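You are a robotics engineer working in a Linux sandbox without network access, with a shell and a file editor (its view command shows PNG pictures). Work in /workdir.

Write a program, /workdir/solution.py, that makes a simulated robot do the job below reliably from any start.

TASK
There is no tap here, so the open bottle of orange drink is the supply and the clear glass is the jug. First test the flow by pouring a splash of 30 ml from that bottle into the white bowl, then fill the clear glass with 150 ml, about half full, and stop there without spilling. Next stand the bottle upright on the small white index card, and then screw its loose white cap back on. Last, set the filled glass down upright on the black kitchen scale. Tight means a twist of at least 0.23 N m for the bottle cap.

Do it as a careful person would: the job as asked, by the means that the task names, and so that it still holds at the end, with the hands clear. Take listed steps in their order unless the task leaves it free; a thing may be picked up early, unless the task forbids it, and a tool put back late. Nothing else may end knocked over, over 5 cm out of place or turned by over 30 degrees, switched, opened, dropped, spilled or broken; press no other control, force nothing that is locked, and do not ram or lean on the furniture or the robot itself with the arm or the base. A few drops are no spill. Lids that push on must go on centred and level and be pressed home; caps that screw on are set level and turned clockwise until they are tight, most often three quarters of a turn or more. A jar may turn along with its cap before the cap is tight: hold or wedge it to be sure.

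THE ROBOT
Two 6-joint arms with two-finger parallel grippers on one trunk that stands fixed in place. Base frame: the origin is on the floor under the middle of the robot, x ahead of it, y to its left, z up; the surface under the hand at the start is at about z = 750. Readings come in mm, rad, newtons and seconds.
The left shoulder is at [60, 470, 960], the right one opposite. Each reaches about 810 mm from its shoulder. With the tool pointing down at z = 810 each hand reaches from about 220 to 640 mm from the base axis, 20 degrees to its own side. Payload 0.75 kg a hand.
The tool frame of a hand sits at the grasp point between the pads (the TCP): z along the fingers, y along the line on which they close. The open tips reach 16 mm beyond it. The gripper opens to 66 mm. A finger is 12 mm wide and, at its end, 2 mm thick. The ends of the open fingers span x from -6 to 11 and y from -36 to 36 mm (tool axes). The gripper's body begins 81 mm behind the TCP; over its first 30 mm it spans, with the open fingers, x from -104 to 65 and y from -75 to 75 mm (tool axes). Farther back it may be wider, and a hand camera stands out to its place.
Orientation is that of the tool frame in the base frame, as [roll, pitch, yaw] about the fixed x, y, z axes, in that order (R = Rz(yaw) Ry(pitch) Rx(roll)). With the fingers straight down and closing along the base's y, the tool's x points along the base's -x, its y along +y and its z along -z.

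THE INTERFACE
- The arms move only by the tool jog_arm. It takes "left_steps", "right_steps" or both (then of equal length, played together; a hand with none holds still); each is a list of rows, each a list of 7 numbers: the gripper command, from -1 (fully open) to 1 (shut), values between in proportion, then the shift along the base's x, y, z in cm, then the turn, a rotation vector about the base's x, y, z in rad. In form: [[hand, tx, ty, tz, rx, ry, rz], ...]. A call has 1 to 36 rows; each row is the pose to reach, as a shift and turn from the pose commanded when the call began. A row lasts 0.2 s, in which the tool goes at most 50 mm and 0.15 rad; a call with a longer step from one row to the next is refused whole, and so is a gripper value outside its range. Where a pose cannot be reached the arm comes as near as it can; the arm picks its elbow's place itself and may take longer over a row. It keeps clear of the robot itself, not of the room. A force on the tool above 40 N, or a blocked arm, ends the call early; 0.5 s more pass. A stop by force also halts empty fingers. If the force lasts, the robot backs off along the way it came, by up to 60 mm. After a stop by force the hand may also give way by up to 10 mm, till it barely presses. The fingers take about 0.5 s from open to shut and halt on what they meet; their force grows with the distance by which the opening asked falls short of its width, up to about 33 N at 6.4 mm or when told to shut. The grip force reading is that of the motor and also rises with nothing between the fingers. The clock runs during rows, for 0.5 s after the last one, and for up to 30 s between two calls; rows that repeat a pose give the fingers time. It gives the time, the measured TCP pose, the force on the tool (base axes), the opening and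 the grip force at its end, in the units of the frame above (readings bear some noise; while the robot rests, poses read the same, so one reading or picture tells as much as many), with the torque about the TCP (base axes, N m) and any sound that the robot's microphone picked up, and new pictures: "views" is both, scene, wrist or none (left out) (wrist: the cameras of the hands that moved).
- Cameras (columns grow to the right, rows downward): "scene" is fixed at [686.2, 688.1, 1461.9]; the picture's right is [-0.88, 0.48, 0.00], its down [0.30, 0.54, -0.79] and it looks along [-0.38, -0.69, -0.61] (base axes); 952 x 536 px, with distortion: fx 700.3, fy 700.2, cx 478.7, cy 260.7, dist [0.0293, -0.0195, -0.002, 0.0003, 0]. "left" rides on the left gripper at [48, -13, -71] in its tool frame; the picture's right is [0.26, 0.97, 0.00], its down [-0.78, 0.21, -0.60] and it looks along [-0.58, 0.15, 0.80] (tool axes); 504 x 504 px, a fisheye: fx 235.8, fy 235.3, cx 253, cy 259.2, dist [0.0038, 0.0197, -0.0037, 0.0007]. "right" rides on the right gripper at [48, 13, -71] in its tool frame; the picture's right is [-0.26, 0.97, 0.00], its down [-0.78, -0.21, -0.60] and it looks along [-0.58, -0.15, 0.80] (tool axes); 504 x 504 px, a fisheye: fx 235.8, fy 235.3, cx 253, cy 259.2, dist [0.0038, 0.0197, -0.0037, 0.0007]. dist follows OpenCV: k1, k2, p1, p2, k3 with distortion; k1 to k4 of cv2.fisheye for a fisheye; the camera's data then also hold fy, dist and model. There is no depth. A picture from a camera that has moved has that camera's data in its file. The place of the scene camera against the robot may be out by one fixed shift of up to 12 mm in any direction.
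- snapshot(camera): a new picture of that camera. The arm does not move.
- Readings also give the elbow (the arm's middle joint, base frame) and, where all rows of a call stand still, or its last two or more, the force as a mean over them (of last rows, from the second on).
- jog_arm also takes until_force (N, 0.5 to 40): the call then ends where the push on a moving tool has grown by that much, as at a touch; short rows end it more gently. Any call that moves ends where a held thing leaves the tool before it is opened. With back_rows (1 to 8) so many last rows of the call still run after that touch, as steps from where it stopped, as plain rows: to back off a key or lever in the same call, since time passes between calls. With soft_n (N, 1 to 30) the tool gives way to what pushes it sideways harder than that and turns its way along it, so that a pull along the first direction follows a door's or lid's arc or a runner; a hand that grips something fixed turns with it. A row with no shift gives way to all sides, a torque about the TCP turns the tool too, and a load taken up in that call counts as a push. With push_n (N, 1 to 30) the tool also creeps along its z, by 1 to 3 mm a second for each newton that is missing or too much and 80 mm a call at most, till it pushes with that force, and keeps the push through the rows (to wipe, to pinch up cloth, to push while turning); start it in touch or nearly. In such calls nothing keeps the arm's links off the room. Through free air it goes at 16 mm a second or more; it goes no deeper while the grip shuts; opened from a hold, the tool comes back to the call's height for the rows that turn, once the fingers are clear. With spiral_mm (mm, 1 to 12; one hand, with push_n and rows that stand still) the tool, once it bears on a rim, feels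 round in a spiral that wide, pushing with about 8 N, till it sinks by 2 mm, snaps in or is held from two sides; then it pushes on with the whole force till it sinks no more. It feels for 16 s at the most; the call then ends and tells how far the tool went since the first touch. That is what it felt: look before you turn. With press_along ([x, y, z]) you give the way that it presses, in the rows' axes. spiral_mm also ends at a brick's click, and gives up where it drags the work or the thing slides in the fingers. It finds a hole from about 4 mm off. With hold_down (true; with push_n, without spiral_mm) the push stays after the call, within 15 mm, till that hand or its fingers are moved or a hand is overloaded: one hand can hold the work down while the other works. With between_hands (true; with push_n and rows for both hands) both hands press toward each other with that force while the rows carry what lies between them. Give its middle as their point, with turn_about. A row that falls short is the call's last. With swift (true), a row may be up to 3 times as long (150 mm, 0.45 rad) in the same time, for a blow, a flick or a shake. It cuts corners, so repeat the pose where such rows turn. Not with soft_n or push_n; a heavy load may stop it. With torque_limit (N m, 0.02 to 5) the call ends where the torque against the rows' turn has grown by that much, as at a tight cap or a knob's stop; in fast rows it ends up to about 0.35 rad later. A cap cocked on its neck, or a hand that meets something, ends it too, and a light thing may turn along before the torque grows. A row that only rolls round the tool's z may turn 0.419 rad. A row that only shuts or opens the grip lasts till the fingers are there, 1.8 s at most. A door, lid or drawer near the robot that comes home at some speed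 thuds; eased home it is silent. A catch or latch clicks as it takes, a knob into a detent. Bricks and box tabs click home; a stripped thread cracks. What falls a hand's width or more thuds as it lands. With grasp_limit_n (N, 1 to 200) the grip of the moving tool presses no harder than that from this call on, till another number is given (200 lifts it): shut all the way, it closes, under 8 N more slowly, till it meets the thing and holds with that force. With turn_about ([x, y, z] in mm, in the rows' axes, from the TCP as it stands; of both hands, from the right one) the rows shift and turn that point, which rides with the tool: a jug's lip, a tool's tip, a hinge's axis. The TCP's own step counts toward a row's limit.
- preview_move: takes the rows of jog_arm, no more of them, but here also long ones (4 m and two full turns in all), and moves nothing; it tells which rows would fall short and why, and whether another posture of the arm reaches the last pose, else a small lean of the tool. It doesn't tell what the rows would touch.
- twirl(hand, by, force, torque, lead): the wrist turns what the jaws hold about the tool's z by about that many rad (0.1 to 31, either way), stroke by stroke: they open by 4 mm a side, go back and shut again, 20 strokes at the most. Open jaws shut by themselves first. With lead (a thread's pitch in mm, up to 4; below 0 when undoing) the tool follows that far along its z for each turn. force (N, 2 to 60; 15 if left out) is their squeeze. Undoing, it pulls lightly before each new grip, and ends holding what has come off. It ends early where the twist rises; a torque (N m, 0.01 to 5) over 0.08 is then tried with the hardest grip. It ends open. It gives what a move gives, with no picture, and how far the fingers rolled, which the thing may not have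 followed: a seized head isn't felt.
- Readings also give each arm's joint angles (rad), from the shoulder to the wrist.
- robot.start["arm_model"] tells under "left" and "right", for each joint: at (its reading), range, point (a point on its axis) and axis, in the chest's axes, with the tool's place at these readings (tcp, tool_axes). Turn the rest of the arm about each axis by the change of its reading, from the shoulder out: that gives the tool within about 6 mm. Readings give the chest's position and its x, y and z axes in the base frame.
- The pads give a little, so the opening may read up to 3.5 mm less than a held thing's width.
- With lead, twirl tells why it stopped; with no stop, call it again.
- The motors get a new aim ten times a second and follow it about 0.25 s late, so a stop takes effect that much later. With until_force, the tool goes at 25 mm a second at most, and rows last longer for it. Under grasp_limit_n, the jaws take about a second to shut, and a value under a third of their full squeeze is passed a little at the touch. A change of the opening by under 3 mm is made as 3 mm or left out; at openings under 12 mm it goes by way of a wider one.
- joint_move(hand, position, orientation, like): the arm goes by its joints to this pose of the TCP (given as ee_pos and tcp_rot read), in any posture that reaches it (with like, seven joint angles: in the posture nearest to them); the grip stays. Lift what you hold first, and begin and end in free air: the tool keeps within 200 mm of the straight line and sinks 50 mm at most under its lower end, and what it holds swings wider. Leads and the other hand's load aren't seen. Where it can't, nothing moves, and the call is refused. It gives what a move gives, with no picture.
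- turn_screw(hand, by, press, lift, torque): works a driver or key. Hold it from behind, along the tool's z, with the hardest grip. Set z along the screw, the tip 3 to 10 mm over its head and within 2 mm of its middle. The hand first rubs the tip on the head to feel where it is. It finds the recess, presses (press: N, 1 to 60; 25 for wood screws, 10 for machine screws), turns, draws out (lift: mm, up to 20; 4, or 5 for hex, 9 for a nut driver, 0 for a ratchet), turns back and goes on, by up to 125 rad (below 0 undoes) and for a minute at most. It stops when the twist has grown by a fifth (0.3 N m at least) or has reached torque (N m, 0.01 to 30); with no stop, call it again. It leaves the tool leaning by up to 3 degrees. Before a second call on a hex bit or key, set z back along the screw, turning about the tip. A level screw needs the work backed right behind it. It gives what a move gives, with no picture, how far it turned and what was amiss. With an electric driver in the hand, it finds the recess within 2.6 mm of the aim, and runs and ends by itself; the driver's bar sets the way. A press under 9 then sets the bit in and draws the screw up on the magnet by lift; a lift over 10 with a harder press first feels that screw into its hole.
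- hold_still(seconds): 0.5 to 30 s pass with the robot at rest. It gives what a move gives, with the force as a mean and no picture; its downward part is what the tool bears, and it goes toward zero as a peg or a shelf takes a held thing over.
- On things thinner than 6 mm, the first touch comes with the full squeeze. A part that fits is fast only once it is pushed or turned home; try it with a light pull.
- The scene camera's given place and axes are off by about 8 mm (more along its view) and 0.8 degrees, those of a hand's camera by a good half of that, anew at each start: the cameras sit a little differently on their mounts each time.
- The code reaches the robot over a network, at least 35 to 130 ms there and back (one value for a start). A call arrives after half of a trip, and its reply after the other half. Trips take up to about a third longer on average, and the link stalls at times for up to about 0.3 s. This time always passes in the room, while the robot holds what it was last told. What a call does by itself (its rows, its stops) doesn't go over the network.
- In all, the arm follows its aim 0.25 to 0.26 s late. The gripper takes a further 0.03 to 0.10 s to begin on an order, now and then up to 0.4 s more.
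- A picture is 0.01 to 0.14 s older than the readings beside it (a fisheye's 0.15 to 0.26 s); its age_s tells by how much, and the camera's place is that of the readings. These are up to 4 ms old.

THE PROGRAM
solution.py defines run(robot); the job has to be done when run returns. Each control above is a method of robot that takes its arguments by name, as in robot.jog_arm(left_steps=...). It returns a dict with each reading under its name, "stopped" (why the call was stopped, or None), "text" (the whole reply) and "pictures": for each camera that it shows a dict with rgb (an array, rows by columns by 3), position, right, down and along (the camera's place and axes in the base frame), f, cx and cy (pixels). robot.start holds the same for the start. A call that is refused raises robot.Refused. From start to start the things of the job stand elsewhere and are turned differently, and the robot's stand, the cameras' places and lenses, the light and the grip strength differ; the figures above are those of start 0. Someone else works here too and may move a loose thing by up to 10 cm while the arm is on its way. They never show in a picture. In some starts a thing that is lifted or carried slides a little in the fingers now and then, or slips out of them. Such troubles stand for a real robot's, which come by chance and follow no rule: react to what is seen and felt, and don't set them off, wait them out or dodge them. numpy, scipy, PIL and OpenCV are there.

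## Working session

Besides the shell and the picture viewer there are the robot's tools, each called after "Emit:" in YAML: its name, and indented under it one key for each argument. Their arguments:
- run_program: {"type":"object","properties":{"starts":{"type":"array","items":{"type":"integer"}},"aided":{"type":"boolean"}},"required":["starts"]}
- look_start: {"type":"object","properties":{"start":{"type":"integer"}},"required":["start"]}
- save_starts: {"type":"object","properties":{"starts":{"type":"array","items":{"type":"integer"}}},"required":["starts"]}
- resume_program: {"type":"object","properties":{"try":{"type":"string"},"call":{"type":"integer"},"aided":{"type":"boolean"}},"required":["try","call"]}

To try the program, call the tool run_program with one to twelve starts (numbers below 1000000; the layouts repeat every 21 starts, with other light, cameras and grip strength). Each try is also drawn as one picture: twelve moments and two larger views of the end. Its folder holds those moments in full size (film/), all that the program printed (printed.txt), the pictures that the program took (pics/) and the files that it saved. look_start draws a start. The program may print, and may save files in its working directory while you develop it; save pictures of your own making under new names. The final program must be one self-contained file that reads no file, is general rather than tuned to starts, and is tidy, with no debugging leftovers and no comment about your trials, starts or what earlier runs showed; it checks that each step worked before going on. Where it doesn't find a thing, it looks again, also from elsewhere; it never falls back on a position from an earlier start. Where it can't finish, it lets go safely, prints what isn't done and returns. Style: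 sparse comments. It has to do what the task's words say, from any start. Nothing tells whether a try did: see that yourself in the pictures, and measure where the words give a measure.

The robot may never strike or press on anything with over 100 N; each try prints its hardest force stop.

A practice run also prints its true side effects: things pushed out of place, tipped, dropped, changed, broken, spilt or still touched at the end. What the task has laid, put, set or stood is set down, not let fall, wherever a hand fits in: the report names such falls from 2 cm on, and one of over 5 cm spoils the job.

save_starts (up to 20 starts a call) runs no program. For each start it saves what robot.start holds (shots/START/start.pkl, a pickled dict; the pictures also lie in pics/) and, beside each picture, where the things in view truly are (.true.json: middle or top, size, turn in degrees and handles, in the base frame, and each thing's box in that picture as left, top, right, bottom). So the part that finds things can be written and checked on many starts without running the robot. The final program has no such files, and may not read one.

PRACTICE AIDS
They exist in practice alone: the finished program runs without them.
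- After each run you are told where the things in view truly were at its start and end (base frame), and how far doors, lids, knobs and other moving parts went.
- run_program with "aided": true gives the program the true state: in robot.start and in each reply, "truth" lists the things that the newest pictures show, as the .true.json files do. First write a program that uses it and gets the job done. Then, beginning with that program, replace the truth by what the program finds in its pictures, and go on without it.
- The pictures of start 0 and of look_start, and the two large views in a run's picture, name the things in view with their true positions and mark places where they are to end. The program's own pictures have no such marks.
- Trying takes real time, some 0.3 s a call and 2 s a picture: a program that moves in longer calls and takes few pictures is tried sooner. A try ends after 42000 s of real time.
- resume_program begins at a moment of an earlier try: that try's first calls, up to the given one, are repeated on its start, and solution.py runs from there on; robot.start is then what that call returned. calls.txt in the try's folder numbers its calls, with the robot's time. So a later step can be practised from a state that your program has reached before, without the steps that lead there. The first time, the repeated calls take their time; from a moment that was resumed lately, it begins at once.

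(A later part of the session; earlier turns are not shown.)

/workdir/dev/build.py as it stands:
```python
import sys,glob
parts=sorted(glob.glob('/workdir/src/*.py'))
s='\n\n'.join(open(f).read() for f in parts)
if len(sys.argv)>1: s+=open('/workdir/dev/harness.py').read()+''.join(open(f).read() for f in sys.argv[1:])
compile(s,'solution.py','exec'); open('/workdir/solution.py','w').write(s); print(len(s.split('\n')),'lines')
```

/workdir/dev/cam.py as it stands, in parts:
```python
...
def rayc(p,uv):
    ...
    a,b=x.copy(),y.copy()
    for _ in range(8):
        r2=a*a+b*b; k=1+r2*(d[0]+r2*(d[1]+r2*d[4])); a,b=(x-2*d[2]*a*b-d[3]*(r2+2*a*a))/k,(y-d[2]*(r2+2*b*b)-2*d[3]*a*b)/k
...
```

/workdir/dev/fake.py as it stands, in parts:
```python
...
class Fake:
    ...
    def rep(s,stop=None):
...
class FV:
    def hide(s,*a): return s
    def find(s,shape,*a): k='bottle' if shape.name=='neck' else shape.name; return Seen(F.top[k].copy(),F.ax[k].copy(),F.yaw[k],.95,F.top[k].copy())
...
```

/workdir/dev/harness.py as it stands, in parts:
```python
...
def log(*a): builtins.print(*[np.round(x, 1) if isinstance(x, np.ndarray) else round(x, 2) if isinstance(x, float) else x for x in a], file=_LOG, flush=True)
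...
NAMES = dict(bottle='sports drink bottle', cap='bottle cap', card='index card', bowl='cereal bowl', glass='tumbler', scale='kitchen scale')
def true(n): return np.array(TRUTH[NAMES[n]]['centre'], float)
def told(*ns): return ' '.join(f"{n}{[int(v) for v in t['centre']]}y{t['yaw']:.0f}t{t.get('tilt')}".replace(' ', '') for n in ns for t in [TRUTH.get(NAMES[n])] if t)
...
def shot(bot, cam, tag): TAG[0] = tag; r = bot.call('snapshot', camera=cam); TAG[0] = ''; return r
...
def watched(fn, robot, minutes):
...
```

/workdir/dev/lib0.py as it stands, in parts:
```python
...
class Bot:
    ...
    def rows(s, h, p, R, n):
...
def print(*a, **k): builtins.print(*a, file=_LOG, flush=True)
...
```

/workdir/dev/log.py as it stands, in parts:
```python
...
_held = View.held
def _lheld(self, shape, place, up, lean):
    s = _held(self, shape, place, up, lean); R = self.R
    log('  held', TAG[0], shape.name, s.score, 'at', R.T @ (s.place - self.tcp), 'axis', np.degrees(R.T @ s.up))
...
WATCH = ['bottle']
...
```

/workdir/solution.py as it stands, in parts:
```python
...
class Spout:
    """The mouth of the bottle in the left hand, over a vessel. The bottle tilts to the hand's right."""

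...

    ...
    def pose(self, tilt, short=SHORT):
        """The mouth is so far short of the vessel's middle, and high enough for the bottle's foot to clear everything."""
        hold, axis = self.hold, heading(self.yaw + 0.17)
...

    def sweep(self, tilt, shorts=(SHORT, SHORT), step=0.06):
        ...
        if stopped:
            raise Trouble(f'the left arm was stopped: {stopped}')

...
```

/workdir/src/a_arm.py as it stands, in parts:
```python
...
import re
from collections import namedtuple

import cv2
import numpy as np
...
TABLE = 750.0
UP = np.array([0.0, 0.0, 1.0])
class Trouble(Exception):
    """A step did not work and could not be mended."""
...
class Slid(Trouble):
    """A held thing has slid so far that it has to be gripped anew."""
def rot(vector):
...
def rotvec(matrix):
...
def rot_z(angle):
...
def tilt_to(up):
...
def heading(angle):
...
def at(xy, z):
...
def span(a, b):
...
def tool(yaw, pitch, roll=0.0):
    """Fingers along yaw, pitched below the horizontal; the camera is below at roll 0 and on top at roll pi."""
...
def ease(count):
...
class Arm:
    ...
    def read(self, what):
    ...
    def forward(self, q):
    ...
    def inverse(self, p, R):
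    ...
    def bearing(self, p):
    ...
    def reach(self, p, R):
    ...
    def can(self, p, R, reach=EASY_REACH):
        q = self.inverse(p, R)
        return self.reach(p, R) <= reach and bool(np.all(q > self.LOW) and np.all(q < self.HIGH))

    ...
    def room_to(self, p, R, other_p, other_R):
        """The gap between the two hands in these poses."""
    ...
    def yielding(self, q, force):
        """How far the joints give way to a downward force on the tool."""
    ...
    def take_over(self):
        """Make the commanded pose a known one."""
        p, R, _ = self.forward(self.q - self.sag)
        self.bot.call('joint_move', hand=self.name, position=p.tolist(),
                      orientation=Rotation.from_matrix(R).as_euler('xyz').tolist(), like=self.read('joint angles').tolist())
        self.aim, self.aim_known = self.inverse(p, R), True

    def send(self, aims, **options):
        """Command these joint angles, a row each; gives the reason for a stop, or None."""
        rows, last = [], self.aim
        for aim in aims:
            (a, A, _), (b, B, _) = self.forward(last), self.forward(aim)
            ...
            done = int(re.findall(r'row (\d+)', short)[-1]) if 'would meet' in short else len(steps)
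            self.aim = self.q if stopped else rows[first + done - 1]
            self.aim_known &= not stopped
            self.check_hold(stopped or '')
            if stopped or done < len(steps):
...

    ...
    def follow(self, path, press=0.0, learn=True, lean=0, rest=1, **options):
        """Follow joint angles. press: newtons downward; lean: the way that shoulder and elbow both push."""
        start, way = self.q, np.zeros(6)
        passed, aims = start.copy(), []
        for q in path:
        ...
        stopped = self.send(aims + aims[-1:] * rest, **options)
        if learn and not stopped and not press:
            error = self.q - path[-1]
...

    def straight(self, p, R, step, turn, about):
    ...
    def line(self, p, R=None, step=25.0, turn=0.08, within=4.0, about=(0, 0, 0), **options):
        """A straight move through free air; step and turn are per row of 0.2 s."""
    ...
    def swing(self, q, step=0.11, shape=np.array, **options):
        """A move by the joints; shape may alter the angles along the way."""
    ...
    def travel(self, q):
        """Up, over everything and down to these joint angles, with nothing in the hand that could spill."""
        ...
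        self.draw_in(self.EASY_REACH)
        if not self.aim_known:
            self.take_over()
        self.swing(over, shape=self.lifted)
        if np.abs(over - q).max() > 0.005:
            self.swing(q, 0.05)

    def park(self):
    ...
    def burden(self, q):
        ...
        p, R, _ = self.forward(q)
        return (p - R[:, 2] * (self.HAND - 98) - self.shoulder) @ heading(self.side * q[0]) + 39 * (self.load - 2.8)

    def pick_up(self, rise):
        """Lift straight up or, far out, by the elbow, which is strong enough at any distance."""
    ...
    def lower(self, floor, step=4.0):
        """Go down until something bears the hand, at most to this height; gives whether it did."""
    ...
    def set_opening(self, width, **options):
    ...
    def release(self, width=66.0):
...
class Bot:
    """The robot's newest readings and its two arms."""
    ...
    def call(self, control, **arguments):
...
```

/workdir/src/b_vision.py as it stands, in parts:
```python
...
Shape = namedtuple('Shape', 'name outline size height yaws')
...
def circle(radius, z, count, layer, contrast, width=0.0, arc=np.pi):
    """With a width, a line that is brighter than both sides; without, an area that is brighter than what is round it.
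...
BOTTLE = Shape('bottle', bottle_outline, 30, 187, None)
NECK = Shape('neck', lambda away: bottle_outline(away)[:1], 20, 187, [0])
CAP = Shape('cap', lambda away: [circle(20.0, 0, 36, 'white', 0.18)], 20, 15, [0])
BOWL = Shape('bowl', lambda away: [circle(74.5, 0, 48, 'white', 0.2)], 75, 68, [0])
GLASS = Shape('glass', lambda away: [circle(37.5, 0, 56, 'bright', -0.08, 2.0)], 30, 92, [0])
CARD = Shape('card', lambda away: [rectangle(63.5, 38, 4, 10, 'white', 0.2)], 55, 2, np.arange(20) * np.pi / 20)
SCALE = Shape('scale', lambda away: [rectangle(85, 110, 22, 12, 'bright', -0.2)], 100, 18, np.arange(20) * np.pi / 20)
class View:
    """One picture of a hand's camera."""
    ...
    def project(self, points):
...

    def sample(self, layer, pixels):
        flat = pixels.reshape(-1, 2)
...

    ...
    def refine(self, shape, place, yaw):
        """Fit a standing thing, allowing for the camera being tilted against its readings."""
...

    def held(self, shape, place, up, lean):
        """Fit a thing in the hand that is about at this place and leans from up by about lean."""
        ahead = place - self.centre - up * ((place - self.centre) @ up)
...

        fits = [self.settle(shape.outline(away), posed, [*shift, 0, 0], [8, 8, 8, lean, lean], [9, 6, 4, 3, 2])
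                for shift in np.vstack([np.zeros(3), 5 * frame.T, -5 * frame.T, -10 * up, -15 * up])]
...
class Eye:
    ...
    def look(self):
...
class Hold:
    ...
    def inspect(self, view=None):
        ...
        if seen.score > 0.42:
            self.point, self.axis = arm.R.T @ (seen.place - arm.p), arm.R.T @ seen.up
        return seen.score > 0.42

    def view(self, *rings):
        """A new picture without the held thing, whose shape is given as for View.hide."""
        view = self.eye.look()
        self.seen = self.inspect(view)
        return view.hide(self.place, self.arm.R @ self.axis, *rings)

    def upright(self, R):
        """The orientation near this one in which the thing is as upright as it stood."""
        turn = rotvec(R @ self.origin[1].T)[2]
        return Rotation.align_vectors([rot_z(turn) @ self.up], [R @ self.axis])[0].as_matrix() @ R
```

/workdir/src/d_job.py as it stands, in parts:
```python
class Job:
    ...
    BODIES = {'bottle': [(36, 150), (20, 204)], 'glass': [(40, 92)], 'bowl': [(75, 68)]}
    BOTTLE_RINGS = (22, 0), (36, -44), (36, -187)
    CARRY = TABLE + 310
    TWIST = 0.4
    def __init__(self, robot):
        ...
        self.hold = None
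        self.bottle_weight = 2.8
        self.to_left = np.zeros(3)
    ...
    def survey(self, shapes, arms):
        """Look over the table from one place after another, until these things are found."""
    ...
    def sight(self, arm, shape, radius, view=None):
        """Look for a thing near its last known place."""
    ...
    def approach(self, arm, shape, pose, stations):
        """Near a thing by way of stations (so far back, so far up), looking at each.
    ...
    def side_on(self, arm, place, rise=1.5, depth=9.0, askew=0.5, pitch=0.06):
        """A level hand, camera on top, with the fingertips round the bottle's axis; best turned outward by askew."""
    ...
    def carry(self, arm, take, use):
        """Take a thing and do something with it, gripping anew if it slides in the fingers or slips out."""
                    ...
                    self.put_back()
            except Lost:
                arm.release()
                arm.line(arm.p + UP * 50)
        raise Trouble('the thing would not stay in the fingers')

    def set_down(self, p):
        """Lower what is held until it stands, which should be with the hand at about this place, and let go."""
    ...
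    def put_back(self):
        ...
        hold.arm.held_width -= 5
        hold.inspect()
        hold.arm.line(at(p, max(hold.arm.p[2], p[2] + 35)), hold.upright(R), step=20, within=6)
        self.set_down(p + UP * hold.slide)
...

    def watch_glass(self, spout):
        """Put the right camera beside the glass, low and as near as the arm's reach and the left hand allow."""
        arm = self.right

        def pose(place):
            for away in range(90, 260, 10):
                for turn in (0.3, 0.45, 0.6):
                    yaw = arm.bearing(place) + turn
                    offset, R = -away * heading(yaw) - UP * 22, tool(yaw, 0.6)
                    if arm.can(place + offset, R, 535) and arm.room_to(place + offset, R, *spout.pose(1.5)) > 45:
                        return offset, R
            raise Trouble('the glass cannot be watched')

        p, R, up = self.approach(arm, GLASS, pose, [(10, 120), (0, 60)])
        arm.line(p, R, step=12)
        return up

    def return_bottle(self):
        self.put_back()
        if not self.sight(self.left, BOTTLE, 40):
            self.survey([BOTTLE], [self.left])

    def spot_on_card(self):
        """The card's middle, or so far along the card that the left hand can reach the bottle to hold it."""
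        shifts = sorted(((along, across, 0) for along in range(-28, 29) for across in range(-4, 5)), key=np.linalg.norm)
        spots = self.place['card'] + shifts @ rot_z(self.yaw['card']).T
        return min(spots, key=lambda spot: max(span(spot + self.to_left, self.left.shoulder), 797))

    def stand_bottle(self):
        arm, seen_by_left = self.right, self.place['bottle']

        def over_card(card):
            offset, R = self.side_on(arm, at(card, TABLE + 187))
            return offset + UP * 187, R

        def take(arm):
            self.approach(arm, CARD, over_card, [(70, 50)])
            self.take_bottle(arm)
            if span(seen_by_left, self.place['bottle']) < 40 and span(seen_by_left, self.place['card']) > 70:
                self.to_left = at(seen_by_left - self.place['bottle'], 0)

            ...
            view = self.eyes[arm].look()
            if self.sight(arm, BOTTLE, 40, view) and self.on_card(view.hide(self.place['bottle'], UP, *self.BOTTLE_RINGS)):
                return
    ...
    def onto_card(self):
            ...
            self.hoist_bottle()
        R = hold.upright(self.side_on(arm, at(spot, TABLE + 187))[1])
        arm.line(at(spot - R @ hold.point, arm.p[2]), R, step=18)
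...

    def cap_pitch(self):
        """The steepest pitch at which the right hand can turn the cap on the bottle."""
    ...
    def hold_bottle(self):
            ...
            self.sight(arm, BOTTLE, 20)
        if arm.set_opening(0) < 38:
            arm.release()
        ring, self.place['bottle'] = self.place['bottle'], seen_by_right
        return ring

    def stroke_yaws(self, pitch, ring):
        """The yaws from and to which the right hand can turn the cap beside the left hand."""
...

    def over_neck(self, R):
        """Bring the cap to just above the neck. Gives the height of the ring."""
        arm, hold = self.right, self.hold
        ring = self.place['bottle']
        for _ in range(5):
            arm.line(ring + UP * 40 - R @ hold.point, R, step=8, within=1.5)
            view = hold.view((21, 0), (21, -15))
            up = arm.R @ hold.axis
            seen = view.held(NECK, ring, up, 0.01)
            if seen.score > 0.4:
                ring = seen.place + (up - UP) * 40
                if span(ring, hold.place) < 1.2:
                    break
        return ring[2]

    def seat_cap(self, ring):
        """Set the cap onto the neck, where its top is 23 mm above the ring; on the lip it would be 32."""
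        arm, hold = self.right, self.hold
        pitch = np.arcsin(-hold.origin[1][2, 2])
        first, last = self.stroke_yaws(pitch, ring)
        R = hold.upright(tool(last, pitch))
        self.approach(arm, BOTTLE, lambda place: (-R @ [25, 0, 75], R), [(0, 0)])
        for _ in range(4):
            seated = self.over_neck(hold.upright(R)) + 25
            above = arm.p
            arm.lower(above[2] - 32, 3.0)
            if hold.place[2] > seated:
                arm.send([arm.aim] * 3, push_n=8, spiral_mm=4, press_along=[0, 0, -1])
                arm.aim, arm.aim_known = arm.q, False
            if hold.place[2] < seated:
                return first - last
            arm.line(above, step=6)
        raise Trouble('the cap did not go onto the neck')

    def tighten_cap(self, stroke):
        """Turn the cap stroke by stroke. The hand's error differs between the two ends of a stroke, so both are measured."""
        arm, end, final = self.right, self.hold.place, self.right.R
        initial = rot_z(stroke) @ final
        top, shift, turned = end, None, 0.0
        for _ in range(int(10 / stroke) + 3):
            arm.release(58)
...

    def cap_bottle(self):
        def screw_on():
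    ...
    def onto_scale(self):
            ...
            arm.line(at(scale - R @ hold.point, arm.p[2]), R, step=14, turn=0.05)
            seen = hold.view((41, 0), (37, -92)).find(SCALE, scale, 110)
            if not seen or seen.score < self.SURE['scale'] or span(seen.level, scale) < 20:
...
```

```bash
cd /workdir; cp -r src old/src_020; python3 - <<'E'
import re
def sub(path,a,b,n=1):
    s=open(path).read(); assert s.count(a)>=1,(path,a); open(path,'w').write(s.replace(a,b) if n==0 else s.replace(a,b,n))
A='src/a_arm.py'
sub(A,"""        q = self.inverse(p, R)
        return self.reach(p, R) <= reach and bool(np.all(q > self.LOW) and np.all(q < self.HIGH))""",
"""        q, spare = self.inverse(p, R), np.array([0, 0, 0, 0.15, 0.12, 0.15])
        return self.reach(p, R) <= reach and bool(np.all(q > self.LOW + spare) and np.all(q < self.HIGH - spare))""")
sub(A,'''        """Make the commanded pose a known one."""
        p, R, _ = self.forward(self.q - self.sag)
        self.bot.call('joint_move', hand=self.name, position=p.tolist(),
                      orientation=Rotation.from_matrix(R).as_euler('xyz').tolist(), like=self.read('joint angles').tolist())
        self.aim, self.aim_known = self.inverse(p, R), True
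''','''        """Make the commanded pose a known one, as it is not at the start or after a stop of either arm."""
        self.aim = self.q - self.sag
        aim = self.aim - self.yielding(self.q, self.load)
        p, R, _ = self.forward(aim)
        with suppress(Trouble):
            self.bot.call('joint_move', hand=self.name, position=p.tolist(),
                          orientation=Rotation.from_matrix(R).as_euler('xyz').tolist(), like=self.read('joint angles').tolist())
            self.aim, self.aim_known = aim, True
''')
sub(A,"from collections import namedtuple\n","from collections import namedtuple\nfrom contextlib import suppress\n")
sub(A,"""        rows, last = [], self.aim
        for aim in aims:""","""        rows, last = [], self.aim
        for aim in aims:""")
sub(A,"""            self.aim = self.q if stopped else rows[first + done - 1]
            self.aim_known &= not stopped
""","""            self.aim = rows[first + done - 1]
            for arm in (self.bot.left, self.bot.right) if stopped else ():
                arm.aim, arm.aim_known = arm.q - arm.sag, False
""")
sub(A,"""        start, way = self.q, np.zeros(6)
        passed, aims""","""        if not self.aim_known:
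            self.take_over()
        start, way = self.q, np.zeros(6)
        passed, aims""")
sub(A,"if learn and not stopped and not press:","if learn and self.aim_known and not stopped and not press:")
sub(A,"""        if not self.aim_known:
            self.take_over()
        self.swing(over, shape""","""        self.swing(over, shape""")
sub(A,"+ 39 * (self.load - 2.8)","+ 39 * (self.load - 4.4)")
V='src/b_vision.py'
sub(V,"""    def sample(self, layer, pixels):""",'''    def standing(self, place, up, points):
        """The pixels of points on a thing at this levelled place."""
        return self.project(self.tcp + (place + points - self.tcp) @ tilt_to(up).T)

    def sample(self, layer, pixels):''')
sub(V,"""            self.point, self.axis = arm.R.T @ (seen.place - arm.p), arm.R.T @ seen.up
""","""            axis = arm.R.T @ seen.up * [1, self.shape is GLASS, 1]
            self.point, self.axis = arm.R.T @ (seen.place - arm.p), axis / np.linalg.norm(axis)
""")
sub(V,'''    def view(self, *rings):
        """A new picture without the held thing, whose shape is given as for View.hide."""
        view = self.eye.look()
        self.seen = self.inspect(view)
        return view.hide(self.place, self.arm.R @ self.axis, *rings)
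''','''    def view(self, *rings):
        """A new picture without the held thing, whose shape is given as for View.hide."""
        return self.eye.look().hide(self.place, self.arm.R @ self.axis, *rings)
''')
sub(V,"""    def upright(self, R):
        \"\"\"The orientation near this one in which the thing is as upright as it stood.\"\"\"
        turn = rotvec(R @ self.origin[1].T)[2]
        return Rotation.align_vectors([rot_z(turn) @ self.up], [R @ self.axis])[0].as_matrix() @ R""",
"""    def upright(self, R, up=None):
        \"\"\"The orientation near this one in which the thing is as upright as it stood, or along up.\"\"\"
        up = rot_z(rotvec(R @ self.origin[1].T)[2]) @ self.up if up is None else up
        return Rotation.align_vectors([up], [R @ self.axis])[0].as_matrix() @ R""")
sub(V,"    def held(self, shape, place, up, lean):\n        \"\"\"Fit a thing in the hand that is about at this place and leans from up by about lean.\"\"\"",
"    def held(self, shape, place, up, lean, rise=8.0):\n        \"\"\"Fit a thing near the hand that is about at this place, give or take rise, and leans from up by about lean.\"\"\"")
sub(V,"""[*shift, 0, 0], [8, 8, 8, lean, lean], [9, 6, 4, 3, 2])""","""[*shift, 0, 0], [8, 8, rise, lean, lean], [9, 6, 4, 3, 2])""")
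E
cat > src/c_pour.py <<'E'
class Spout:
    """The mouth of the bottle in the left hand, over a vessel. The bottle tilts to the hand's right."""

    LOOK, READY, NEAR, LAST = 0.95, 1.17, 1.28, 1.78
    ASIDE, SHORT = 90.0, 8.0
    LAG = 0.9

    def __init__(self, hold, shape, place):
        self.hold, self.arm, self.shape = hold, hold.arm, shape
        self.place, self.up, self.view, self.unseen = place, UP, None, 0
        for turn in np.arange(0.5, 1.4, 0.1):
            self.yaw = self.arm.bearing(place) + turn
            if self.arm.reach(*self.pose(1.45)) > 255:
                break

    @property
    def tilt(self):
        return float(np.arccos(self.arm.R @ self.hold.axis @ self.up))

    def pose(self, tilt, short=SHORT):
        """The mouth is so far short of the vessel's middle, and high enough for the bottle's foot to clear everything."""
        hold, axis = self.hold, heading(self.yaw)
        level = tool(self.yaw, 0.06, np.pi)
        R = tilt_to(self.up) @ rot(axis * tilt) @ tilt_to(level @ hold.axis).T @ level
        rise = max(95 + 204 * np.cos(tilt) + 35.5 * np.sin(tilt) + 0.22 * (short - self.SHORT), 156)
        mouth = self.place + short * np.cross(UP, axis) + (rise - self.shape.height) * UP
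        return mouth - R @ (hold.point + 17 * hold.axis), R

    def checked(self, stopped):
        if stopped:
            raise Trouble(f'the left arm was stopped: {stopped}')

    def sweep(self, tilt, shorts=(SHORT, SHORT), step=0.06, **options):
        start, (first, last) = self.tilt, shorts
        count = int(max(abs(tilt - start) / step, abs(last - first) / 14)) + 1
        path = [self.arm.inverse(*self.pose(start + (tilt - start) * u, first + (last - first) * u)) for u in ease(count)]
        self.checked(self.arm.follow(path, **options))

    def roll(self, *angles):
        """Tilt by the last joint alone, a row for each angle."""
        self.checked(self.arm.send([self.arm.aim + [0, 0, 0, 0, 0, self.arm.side * angle] for angle in angles]))

    def locate(self, radius):
        self.view = self.hold.view(*BOTTLE_RINGS)
        seen = self.view.find(self.shape, self.place, radius)
        if not seen or seen.score < 0.5:
            return False
        self.place, self.up, self.unseen = seen.level, seen.up, 0
        return True

    def track(self):
        view = self.view = self.hold.view(*BOTTLE_RINGS)
        tilt = tilt_to(self.up)
        seen = view.refine(self.shape, view.tcp + tilt @ (self.place - view.tcp), 0.0)
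        place = view.tcp + tilt.T @ (seen.place - view.tcp)
        self.unseen += 1
        if seen.score > 0.45 and np.linalg.norm(place - self.place) < 15:
            self.place, self.unseen = (self.place + place) / 2, 0

    def arrive(self):
        """Come to the side of the vessel, from which it can be seen. If it is not there, look from all round."""
        first = self.place
        for shift in ((0, 0), (0, 80), (-70, 0), (0, -80), (70, 0)):
            self.place = first + rot_z(self.yaw) @ at(shift, 0)
            self.arm.line(*self.pose(min(self.tilt, self.LOOK), self.ASIDE), step=22, turn=0.06, within=8)
            self.sweep(self.LOOK, (self.ASIDE, self.ASIDE))
            if self.locate(130):
                return
        raise Trouble(f'the {self.shape.name} was not found')

    def aim(self):
        self.arm.line(*self.pose(self.LOOK, self.ASIDE), step=18, within=8)
        self.sweep(self.READY - 0.08, (self.ASIDE, self.SHORT))
        self.sweep(self.READY)
        for _ in range(4):
            if not self.locate(25):
                return False
            p, R = self.pose(self.READY)
            if span(p, self.arm.p) < 4:
                break
            self.arm.line(p, R, step=8, turn=0.03, within=3)
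        return True

    def pour(self, gauge, target, fastest, slack):
        """Pour until the gauge shows the target in ml; gives whether it does."""
        amount, flowing = gauge(), False
        for _ in range(4):
            if amount > target - slack or self.unseen > 3:
                break
            if flowing:
                self.roll(0.02, 0.04, 0.05)
            flowing = self.run_to(gauge, target, fastest, flowing)
            self.roll(*[0] * 6)
            self.track()
            amount = gauge()
        return amount > target - slack

    def run_to(self, gauge, target, fastest, flowing):
        """Tilt on bit by bit, slowing toward the end, and tilt back so that what is under way makes up the target."""
        tilt, history, wait = self.tilt, [], 0.0
        for _ in range(120):
            self.track()
            amount = gauge()
            history.append((self.arm.bot.state['t'], amount))
            flow = np.polyfit(*np.transpose(history[-3:]), 1)[0] if len(history) > 2 else 0.0
            flowing = flowing or amount > history[0][1] + 3
            wait = (target - amount) / max(flow, 0.5) - self.LAG
            if wait < 1.1 or tilt > self.LAST or (self.unseen > 3 and not flowing):
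                break
            step = (0.02 if tilt < self.NEAR else 0.009) * (flow < np.clip((target - amount) / 4, 2.5, fastest))
            tilt += step
            if flowing:
                self.roll(step)
            else:
                self.checked(self.arm.follow([self.arm.inverse(*self.pose(tilt))], rest=0, learn=False))
        self.roll(*[0] * int(wait / 0.2 if 0 < wait < 1.1 else 0), -0.035, -0.06, -0.07)
        return flowing

    def leave(self):
        if self.tilt > self.LOOK + 0.05:
            self.sweep(min(self.tilt, self.READY))
            self.sweep(self.LOOK, (self.SHORT, self.ASIDE))


class BowlGauge:
    """The deeper the pool in the white bowl, the less blue comes back from its floor."""

    FLOOR = np.vstack([circle(radius, -60, 2 * radius, None, 0).points for radius in range(4, 27, 2)])
    WALL = np.vstack([circle(radius, z, 90, None, 0).points for radius, z in ((68, -7), (65, -13))])

    def __init__(self, spout):
        self.spout = spout

    def tint(self, points):
        view = self.spout.view
        pixels = view.standing(self.spout.place, self.spout.up, points)
        pixels = pixels[view.sample(view.clear, pixels) > 0]
        red, blue = (view.sample(view.rgb[..., channel], pixels) + 2 for channel in (0, 2))
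        return np.median(np.log(red / blue)) if len(pixels) > 20 else np.nan

    def __call__(self):
        depth = np.nan_to_num(self.tint(self.FLOOR) - self.tint(self.WALL))
        return 30 * (max(depth, 0) / 0.85) ** 1.3


class GlassGauge:
    """The right camera looks at the glass from the side and follows the drink up the far wall."""

    HEIGHTS = np.arange(8, 75, 0.5)

    def __init__(self, eye, place, up):
        self.eye, self.place, self.up = eye, place, up
        self.empty = self.redness()

    def redness(self):
        view = self.eye.look()
        angles = np.arctan2(*(self.place - view.centre)[1::-1]) + np.linspace(-0.7, 0.7, 15)
        points = np.array([[35 * heading(angle) + UP * (z - 92) for angle in angles] for z in self.HEIGHTS])
        pixels = view.standing(self.place, self.up, points)
        red, green = (view.sample(view.rgb[..., channel], pixels) + 4 for channel in (0, 1))
        return (red - green) / (red + green)

    def __call__(self):
        filled = np.clip((np.median(self.redness() - self.empty, 1) - 0.04) / 0.08, 0, 1)
        return 3.85 * 0.5 * filled.sum()
E
python3 - <<'E'
def sub(path,a,b,n=1):
    s=open(path).read(); assert s.count(a)>=1,(path,a); open(path,'w').write(s.replace(a,b) if n==0 else s.replace(a,b,n))
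def between(path,a,b,new):
    s=open(path).read(); i=s.index(a); j=s.index(b,i); open(path,'w').write(s[:i]+new+s[j:])
V='/workdir/src/b_vision.py'; J='/workdir/src/d_job.py'
sub(V,"NECK = Shape(","BOTTLE_RINGS = (22, 0), (36, -44), (36, -187)\nNECK = Shape(")
sub(J,"    BOTTLE_RINGS = (22, 0), (36, -44), (36, -187)\n","")
sub(J,"*self.BOTTLE_RINGS","*BOTTLE_RINGS")
sub(J,"self.bottle_weight = 2.8","self.bottle_weight = 4.4\n        self.orders = [(BOWL, 30, 2.5, 5), (GLASS, 150, 10, 8)]\n        self.card_up, self.empty_glass = UP, None")
between(J,"    def watch_glass","    def spot_on_card",'''    def watch_glass(self, spout):
        """Put the right camera beside the glass, as high as the drink is to rise and as near as it can come."""
        arm = self.right

        def pose(place):
            for away in range(90, 260, 10):
                for turn in (0.3, 0.45, 0.6):
                    yaw = arm.bearing(place) + turn
                    p, R = place - away * heading(yaw) - UP * 38, tool(yaw, 0.6)
                    if arm.can(p, R, 535) and arm.room_to(p, R, *spout.pose(1.5)) > 45:
                        return p, R
            raise Trouble('the glass cannot be watched')

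        p, R = pose(spout.place)
        arm.travel(arm.inverse(p + UP * 175, R))
        for rise in (175, 135, 205):
            arm.line(p + UP * rise, R)
            seen = self.eyes[arm].look().find(GLASS, spout.place, 55)
            if seen and seen.score > 0.55:
                p, R = pose(seen.level)
                arm.line(p + UP * 50, tilt_to(seen.up) @ R, step=18)
                arm.line(p, tilt_to(seen.up) @ R, step=8, within=2.5)
                return GlassGauge(self.eyes[arm], seen.level, seen.up)
        raise Trouble('the right camera does not find the glass')

    def pour_into(self, spout, *order):
        for _ in range(3):
            spout.arrive()
            self.place[spout.shape.name] = spout.place
            gauge = BowlGauge(spout) if spout.shape is BOWL else self.watch_glass(spout)
            done = spout.aim() and spout.pour(gauge, *order)
            spout.leave()
            self.right.park()
            if done:
                return
        raise Trouble(f'the {spout.shape.name} was not filled')

    def pour_all(self):
        self.hoist_bottle()
        spout = None
        try:
            for shape, *order in list(self.orders):
                spout = Spout(self.hold, shape, self.place[shape.name])
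                self.pour_into(spout, *order)
                self.orders.pop(0)
                self.left.load = self.bottle_weight = self.bottle_weight - 0.01 * order[0]
        finally:
            if spout and self.left.opening > 25:
                self.left.held_width -= 5
                spout.leave()
                spout.sweep(0, (spout.ASIDE, spout.ASIDE))
            self.right.park()
        self.put_back()
        if not self.sight(self.left, BOTTLE, 40):
            self.survey([BOTTLE], [self.left])

    def pour(self):
        self.survey([BOTTLE, BOWL, GLASS], [self.left, self.right])
        self.carry(self.left, self.take_bottle, self.pour_all)
        self.left.park()

''')
sub(J,"""            except Lost:
                arm.release()
""","""            except Lost:
                if span(self.hold.place, self.hold.origin[0]) > 60:
                    self.place[self.hold.shape.name] = at(self.hold.place, TABLE + self.hold.shape.height)
                arm.release()
""")
sub(J,"            self.approach(arm, CARD, over_card, [(70, 50)])\n","            self.card_up = self.approach(arm, CARD, over_card, [(70, 50)])[2]\n")
between(J,"        R = hold.upright(self.side_on(arm, at(spot, TABLE + 187))[1])","    def cap_pitch",'''        R = self.side_on(arm, at(spot, TABLE + 187))[1]
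        # The loaded hand droops, which swings the bottle's foot back.
        ahead = 6 * R[:, 2]
        arm.line(at(spot + ahead - R @ hold.point, arm.p[2]), hold.upright(R, self.card_up), step=18)
        self.check_bottle()
        self.place['bottle'] = at(spot, spot[2] + 185)
        self.set_down(at(spot + ahead - R @ hold.point, hold.origin[0][2] + hold.slide))

''')
sub(J,"""        if arm.set_opening(0) < 38:
            arm.release()
        ring,""","""        self.clamp_pose, self.clamp_width = arm.q, arm.set_opening(0)
        if self.clamp_width < 38:
            arm.release()
        ring,""")
sub(J,"    def stroke_yaws(",'''    def renew_clamp(self):
        """The bottle's sloping shoulder works the left fingers upward; take it lower again."""
        arm = self.left
        if self.clamp_width < 38 or arm.opening > self.clamp_width - 4:
            return
        arm.release()
        for _ in range(3):
            if np.linalg.norm(arm.p - arm.forward(self.clamp_pose)[0]) > 3:
                arm.swing(self.clamp_pose, 0.02, lean=1)
        if arm.set_opening(0) < 38:
            self.clamp_width = 0.0
            arm.release()

    def stroke_yaws(''')
between(J,"    def over_neck","    def cap_bottle",'''    def over_neck(self, R):
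        """Bring the cap to just above the neck. Gives the height of the ring."""
        arm, hold = self.right, self.hold
        ring = self.place['bottle']
        for _ in range(4):
            arm.line(ring + UP * 40 - R @ hold.point, R, step=8, within=1.5)
            view = self.eyes[arm].look()
            hold.inspect(view)
            up = arm.R @ hold.axis
            seen = view.hide(hold.place, up, (21, 0), (21, -15)).held(NECK, ring, up, 0.01)
            if seen.score > 0.4:
                ring = seen.place + (up - UP) * 40
                if span(ring, hold.place) < 2:
                    break
        return ring[2]

    def off_neck(self):
        """The way from the cap to the neck, on whose lip it rests."""
        arm, hold = self.right, self.hold
        view, up = self.eyes[arm].look(), arm.R @ hold.axis
        hold.inspect(view)
        if self.cocked(view, hold.place, up):
            arm.line(arm.p + UP * 25, step=8, within=6)
            raise Slid('the cap has turned in the fingers')
        seen = view.hide(hold.place, up, (21, 0), (21, -15)).held(NECK, hold.place - 32.5 * up, up, 0.01, 0.3)
        return at(seen.place + 32.5 * up - hold.place, 0) * (seen.score > 0.35)

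    def cocked(self, view, top, up):
        level = view.held(CAP, top, up, 0.02)
        free = view.held(CAP, level.place, up, 0.2)
        return free.score > level.score + 0.1 and free.up @ up < np.cos(0.17)

    def seat_cap(self, ring):
        """Set the cap onto the neck, where its top is 23 mm above the ring; on the lip it would be 32."""
        arm, hold = self.right, self.hold
        pitch = np.arcsin(-hold.origin[1][2, 2])
        first, last = self.stroke_yaws(pitch, ring)
        R = hold.upright(tool(last, pitch))
        self.approach(arm, BOTTLE, lambda place: (-R @ [25, 0, 75], R), [(0, 0)])
        seated = self.over_neck(hold.upright(R)) + 25
        goal = arm.p
        for _ in range(8):
            before = arm.p
            arm.lower(before[2] - 32, 3.0)
            if hold.place[2] < seated:
                return first - last
            seated = max(seated, hold.place[2] - 6)
            goal = at(before + self.off_neck(), arm.p[2] + 6)
            arm.line(at(arm.p, goal[2]), step=6, within=4)
            arm.line(goal, step=6, within=1.2)
        raise Trouble('the cap did not go onto the neck')

    def tighten_cap(self, stroke):
        """Turn the cap stroke by stroke. The hand's error differs between the two ends of a stroke, so both are measured."""
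        arm, top, final = self.right, self.hold.place, self.right.R
        initial = rot_z(stroke) @ final
        turned, firm = 0.0, 0

        def sighted(R):
            arm.line(top + self.cap_grip(R) + UP * 18, R, within=3)
            seen = self.eyes[arm].look().held(CAP, top, R @ self.hold.axis, 0.02)
            return seen.place if seen.score > 0.5 else top

        for _ in range(int(10 / stroke) + 3):
            arm.release(58)
            arm.line(arm.p + UP * 18, step=10, within=6)
            self.renew_clamp()
            if not turned:
                top = end = sighted(final)
            top = sighted(initial)
            if not turned:
                shift = end - top
            arm.line(top + self.cap_grip(initial), initial, step=6, within=2)
            if not 36 < arm.set_opening(0) < 44:
                continue
            # Toward the end the bottle is pressed onto the card as well, and more so if it has gone round.
            press, twist = (3.0, self.TWIST) if turned < 3.3 else (12.0, self.TWIST) if turned < 6 else (26.0, 0.7 * self.TWIST)
            start = arm.R
            path = arm.straight(top + at(shift, -0.5) + self.cap_grip(final), final, 25, 0.05, np.zeros(3))
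            stopped = arm.follow(path[:1] * 2 + path, press=press, torque_limit=twist)
            gained = -rotvec(arm.R @ start.T)[2]
            turned += gained
            if stopped and 'torque' in stopped and gained < 0.3 and turned > 3:
                return turned
        raise Trouble('the cap did not get tight')

''')
sub(J,"        turned, firm = 0.0, 0\n","        turned = 0.0\n")
sub(J,"        goal = arm.p\n        for _ in range(8):","        for _ in range(8):")
sub(J,"            seen = hold.view((41, 0), (37, -92)).find(SCALE, scale, 110)","            hold.inspect()\n            seen = hold.view((41, 0), (37, -92)).find(SCALE, scale, 110)")
E
cat > dev/f5.py <<'E'
def weigh(j):
    L, Rr, hold = j.left, j.right, j.hold; TAG[0] = 'weigh'; S = true('scale'); hold.inspect()
    R = hold.upright(j.side_on(L, at(S, 950))[1]); L.line(at(S - R @ hold.point, j.CARRY), R)
    yaw = Rr.bearing(S) + 0.25; Rr.travel(Rr.inverse(at(S - heading(yaw) * 170, 930), tool(yaw, 0.8)))
    z = hold.origin[0][2] + 18 + hold.slide; L.held_width = None; L.line(at(L.p, z + 14), step=14); L.lower(z - 35); load = L.load; L.release(46)
    L.send([L.aim] * 5); shot(j.bot, 'right', 'WEIGH'); TAG[0] = 'weigh'
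    yaw += 0.55; Rr.line(at(S - heading(yaw) * 190, 930), tool(yaw, 0.8), within=12); shot(j.bot, 'right', 'WEIGH2'); TAG[0] = 'weigh'; Rr.park()
    for k in range(4):
        seen = hold.eye.look().held(BOTTLE, hold.place, L.R @ hold.axis, 0.08) if not k else hold.eye.look().find(BOTTLE._replace(height=205), hold.place, 40)
        L.line(seen.place + UP * 1.5 - 9 * L.R[:, 2], step=6, within=2); p0 = L.p
        L.set_opening(0); hold.point = np.array([-2., 0, 9]); L.held_width, L.load = 34.8, load
        try: L.pick_up(42); break
        except Lost: L.release(); L.line(p0 - 40 * L.R[:, 2]); hold.point = np.array([-2., 0, 49])
    L.line(at(L.p, j.CARRY), step=15); hold.inspect()
def _gauged(cls):
    f = cls.__call__
    def g(self):
        old = TAG[0]; TAG[0] = 'G' + cls.__name__[0]; v = f(self); TAG[0] = old; sp = JOB[0].sp; t = TRUTH[NAMES['bottle']]
        log('  gauge', cls.__name__[0], len(NCALL), sp.arm.bot.state['t'], 'ml', float(v), 'tilt', np.degrees(sp.tilt), t['tilt'], 'unseen', sp.unseen, 'place', sp.place, 'g', sp.arm.opening, 'wall', round(time.time() - T0)); return v
    cls.__call__ = g
_gauged(BowlGauge); _gauged(GlassGauge); JOB = []; NCALL = []
_c2 = Bot.call
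def _c3(self, control, **a): NCALL.append(0); return _c2(self, control, **a)
Bot.call = _c3
_pi = Job.pour_into
def _lpi(self, sp, *order):
    self.sp = sp; TAG[0] = 'pour'
    if sp.shape is BOWL and not NW: NW.append(1); weigh(self); TAG[0] = 'pour'
    _pi(self, sp, *order); log('POURED', sp.shape.name, told('bottle', 'bowl', 'glass')); shot(self.bot, 'scene', 'poured'); TAG[0] = 'pour'
    sp.sweep(0, (90, 90)); weigh(self); TAG[0] = 'pour'
    if sp.shape is GLASS: self.left.line(*sp.pose(0, 90), within=10)
Job.pour_into = _lpi; NW = []
_on2 = Job.off_neck
def _lon2(self):
    d = _on2(self); log('  off_neck', d, 'true', true('bottle') - true('cap') + [0, 0, 77.5], told('cap')); return d
Job.off_neck = _lon2
def go(robot):
    j = Job(robot); L, Rr = j.left, j.right; JOB[:] = [j]; NW.clear()
    Rr.park(); j.pour(); log(told(*NAMES))
    j.survey([CARD, CAP], [Rr, L])
    j.stand_bottle(); log('STOOD', told('bottle', 'card'), 'spot', j.spot_on_card() - j.place['card'], 'miss', true('bottle') - true('card') - j.spot_on_card() + j.place['card'], 'L', span(true('bottle'), L.shoulder), 'to_left', j.to_left)
    WATCH[:] = ['bottle', 'cap']
    j.cap_bottle(); log('CAPPED', told('bottle', 'cap', 'card'))
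    WATCH[:] = ['glass']
    j.survey([SCALE], [L, Rr]); j.weigh_glass(); shot(j.bot, 'left', 'WEIGH'); log('WEIGHED', told('glass', 'scale')); L.park()
def run(robot): watched(go, robot, 150)
E
sed -i 's/def _lheld(self, shape, place, up, lean):/def _lheld(self, shape, place, up, lean, *a):/; s/s = _held(self, shape, place, up, lean); R/s = _held(self, shape, place, up, lean, *a); R/' dev/log.py
cat > dev/fakepour.py <<'E'
# weir model for the stand-in
FV.tcp=property(lambda s:np.zeros(3)); FV.centre=np.zeros(3)
class W: pass
def _flow(s,dt):
    if not hasattr(s,'ml'): s.ml=dict(bowl=0.,glass=0.); s.hist=[(0,dict(s.ml))]
    th=np.degrees(np.arccos(np.clip(s.ax['bottle'][2],-1,1)))
    for _ in range(10):
        ex=(th-ONSET)*24-sum(s.ml.values()); k='bowl' if span(s.top['bottle'],s.top['bowl'])<60 else 'glass'
        s.ml[k]+=0.0044*max(ex,0)**2*dt/10
    s.clock=getattr(s,'clock',0)+dt; s.hist.append((s.clock,dict(s.ml)))
_jog=Fake.jog_arm
def _j(s,**a):
    _flow(s,.3); s.t+=.3; key=[k for k in a if 'steps' in k][0]; r=None
    if key=='left_steps' and s.ax['bottle'][2]<.5:
        p0,R0=s.cmd['left']
        for row in a[key]: s.cmd['left']=p0,R0; _jog(s,left_steps=[row]); s.t-=.5; _flow(s,.2)
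        s.t+=.5; _flow(s,.5); return s.rep()
    return _jog(s,**a)
Fake.jog_arm=_j; ONSET=79
def _seen(k): return [m for t,m in F.hist if t<=F.clock-.45][-1][k]+np.random.randn()*.4
BowlGauge.__call__=lambda s:_seen('bowl'); GlassGauge.__call__=lambda s:_seen('glass'); GlassGauge.redness=lambda s:0
def _tr(s): s.unseen=0
Spout.track=_tr
_go=go
def go(r): _go(r); print({k:round(v,1) for k,v in F.ml.items()},'wet s',round(sum(b[0]-a[0] for a,b in zip(F.hist,F.hist[1:]) if a[1]!=b[1])),end=' ')
E
python3 dev/build.py dev/log.py dev/f5.py; cd tmp; timeout 500 python3 ../dev/fake.py $(seq 0 20) 2>&1 | cut -c1-220 | tail -70
```

```text
1551 lines
{'bowl': np.float64(28.2), 'glass': np.float64(147.9)} wet s 32 0 637 {'': 6, 'pour': 7, 'tighten_cap': 5}
{'bowl': np.float64(25.6), 'glass': np.float64(151.1)} wet s 31 1 630 {'': 6, 'pour': 7}
{'bowl': np.float64(31.3), 'glass': np.float64(143.1)} wet s 29 2 630 {'': 6, 'pour': 7, 'tighten_cap': 5}
{'bowl': np.float64(28.3), 'glass': np.float64(153.8)} wet s 32 3 614 {'': 5, 'pour': 7, 'tighten_cap': 7}
{'bowl': np.float64(25.3), 'glass': np.float64(142.6)} wet s 27 4 641 {'pour': 7, 'take_glass': 3}
{'bowl': np.float64(31.4), 'glass': np.float64(155.0)} wet s 36 5 629 {'': 6, 'pour': 7, 'tighten_cap': 6}
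{'bowl': np.float64(30.9), 'glass': np.float64(155.1)} wet s 34 6 633 {'': 6, 'pour': 7}
{'bowl': np.float64(26.8), 'glass': np.float64(146.0)} wet s 29 7 610 {'': 5, 'pour': 7, 'seat_cap': 12, 'tighten_cap': 5}
{'bowl': np.float64(25.1), 'glass': np.float64(152.9)} wet s 32 8 633 {'': 6, 'pour': 7}
{'bowl': np.float64(26.8), 'glass': np.float64(148.6)} wet s 30 9 642 {'': 5, 'pour': 7, 'tighten_cap': 7}
{'bowl': np.float64(26.1), 'glass': np.float64(142.8)} wet s 28 10 615 {'': 5, 'pour': 7, 'seat_cap': 14, 'tighten_cap': 6}
{'bowl': np.float64(25.8), 'glass': np.float64(148.1)} wet s 29 11 634 {'': 5, 'pour': 7, 'seat_cap': 11, 'tighten_cap': 3}
{'bowl': np.float64(28.2), 'glass': np.float64(148.3)} wet s 32 12 633 {'pour': 7}
{'bowl': np.float64(32.8), 'glass': np.float64(153.5)} wet s 35 13 620 {'': 7, 'pour': 7, 'tighten_cap': 5}
{'bowl': np.float64(31.3), 'glass': np.float64(155.4)} wet s 35 14 628 {'': 6, 'pour': 7}
{'bowl': np.float64(30.2), 'glass': np.float64(144.3)} wet s 31 15 602 {'': 4, 'pour': 7, 'tighten_cap': 5}
{'bowl': np.float64(25.5), 'glass': np.float64(146.1)} wet s 30 16 607 {'': 6, 'pour': 8, 'tighten_cap': 4}
{'bowl': np.float64(30.8), 'glass': np.float64(148.4)} wet s 33 17 617 {'': 5, 'pour': 7, 'seat_cap': 14, 'tighten_cap': 6}
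{'bowl': np.float64(32.6), 'glass': np.float64(149.6)} wet s 35 18 614 {'': 6, 'pour': 7, 'tighten_cap': 4}
  !!  right range [ 1.08  0.49  0.76 -0.    1.91  1.07] 0.0 582 ['park', 'travel', 'draw_in', 'stretch', 'swing', 'take_over', '_c3', 'joint_move']
{'bowl': np.float64(31.6), 'glass': np.float64(148.6)} wet s 34 19 606 {'': 6, 'pour': 7, 'tighten_cap': 4}
{'bowl': np.float64(27.1), 'glass': np.float64(146.7)} wet s 30 20 639 {'': 8, 'pour': 7, 'tighten_cap': 6}
```

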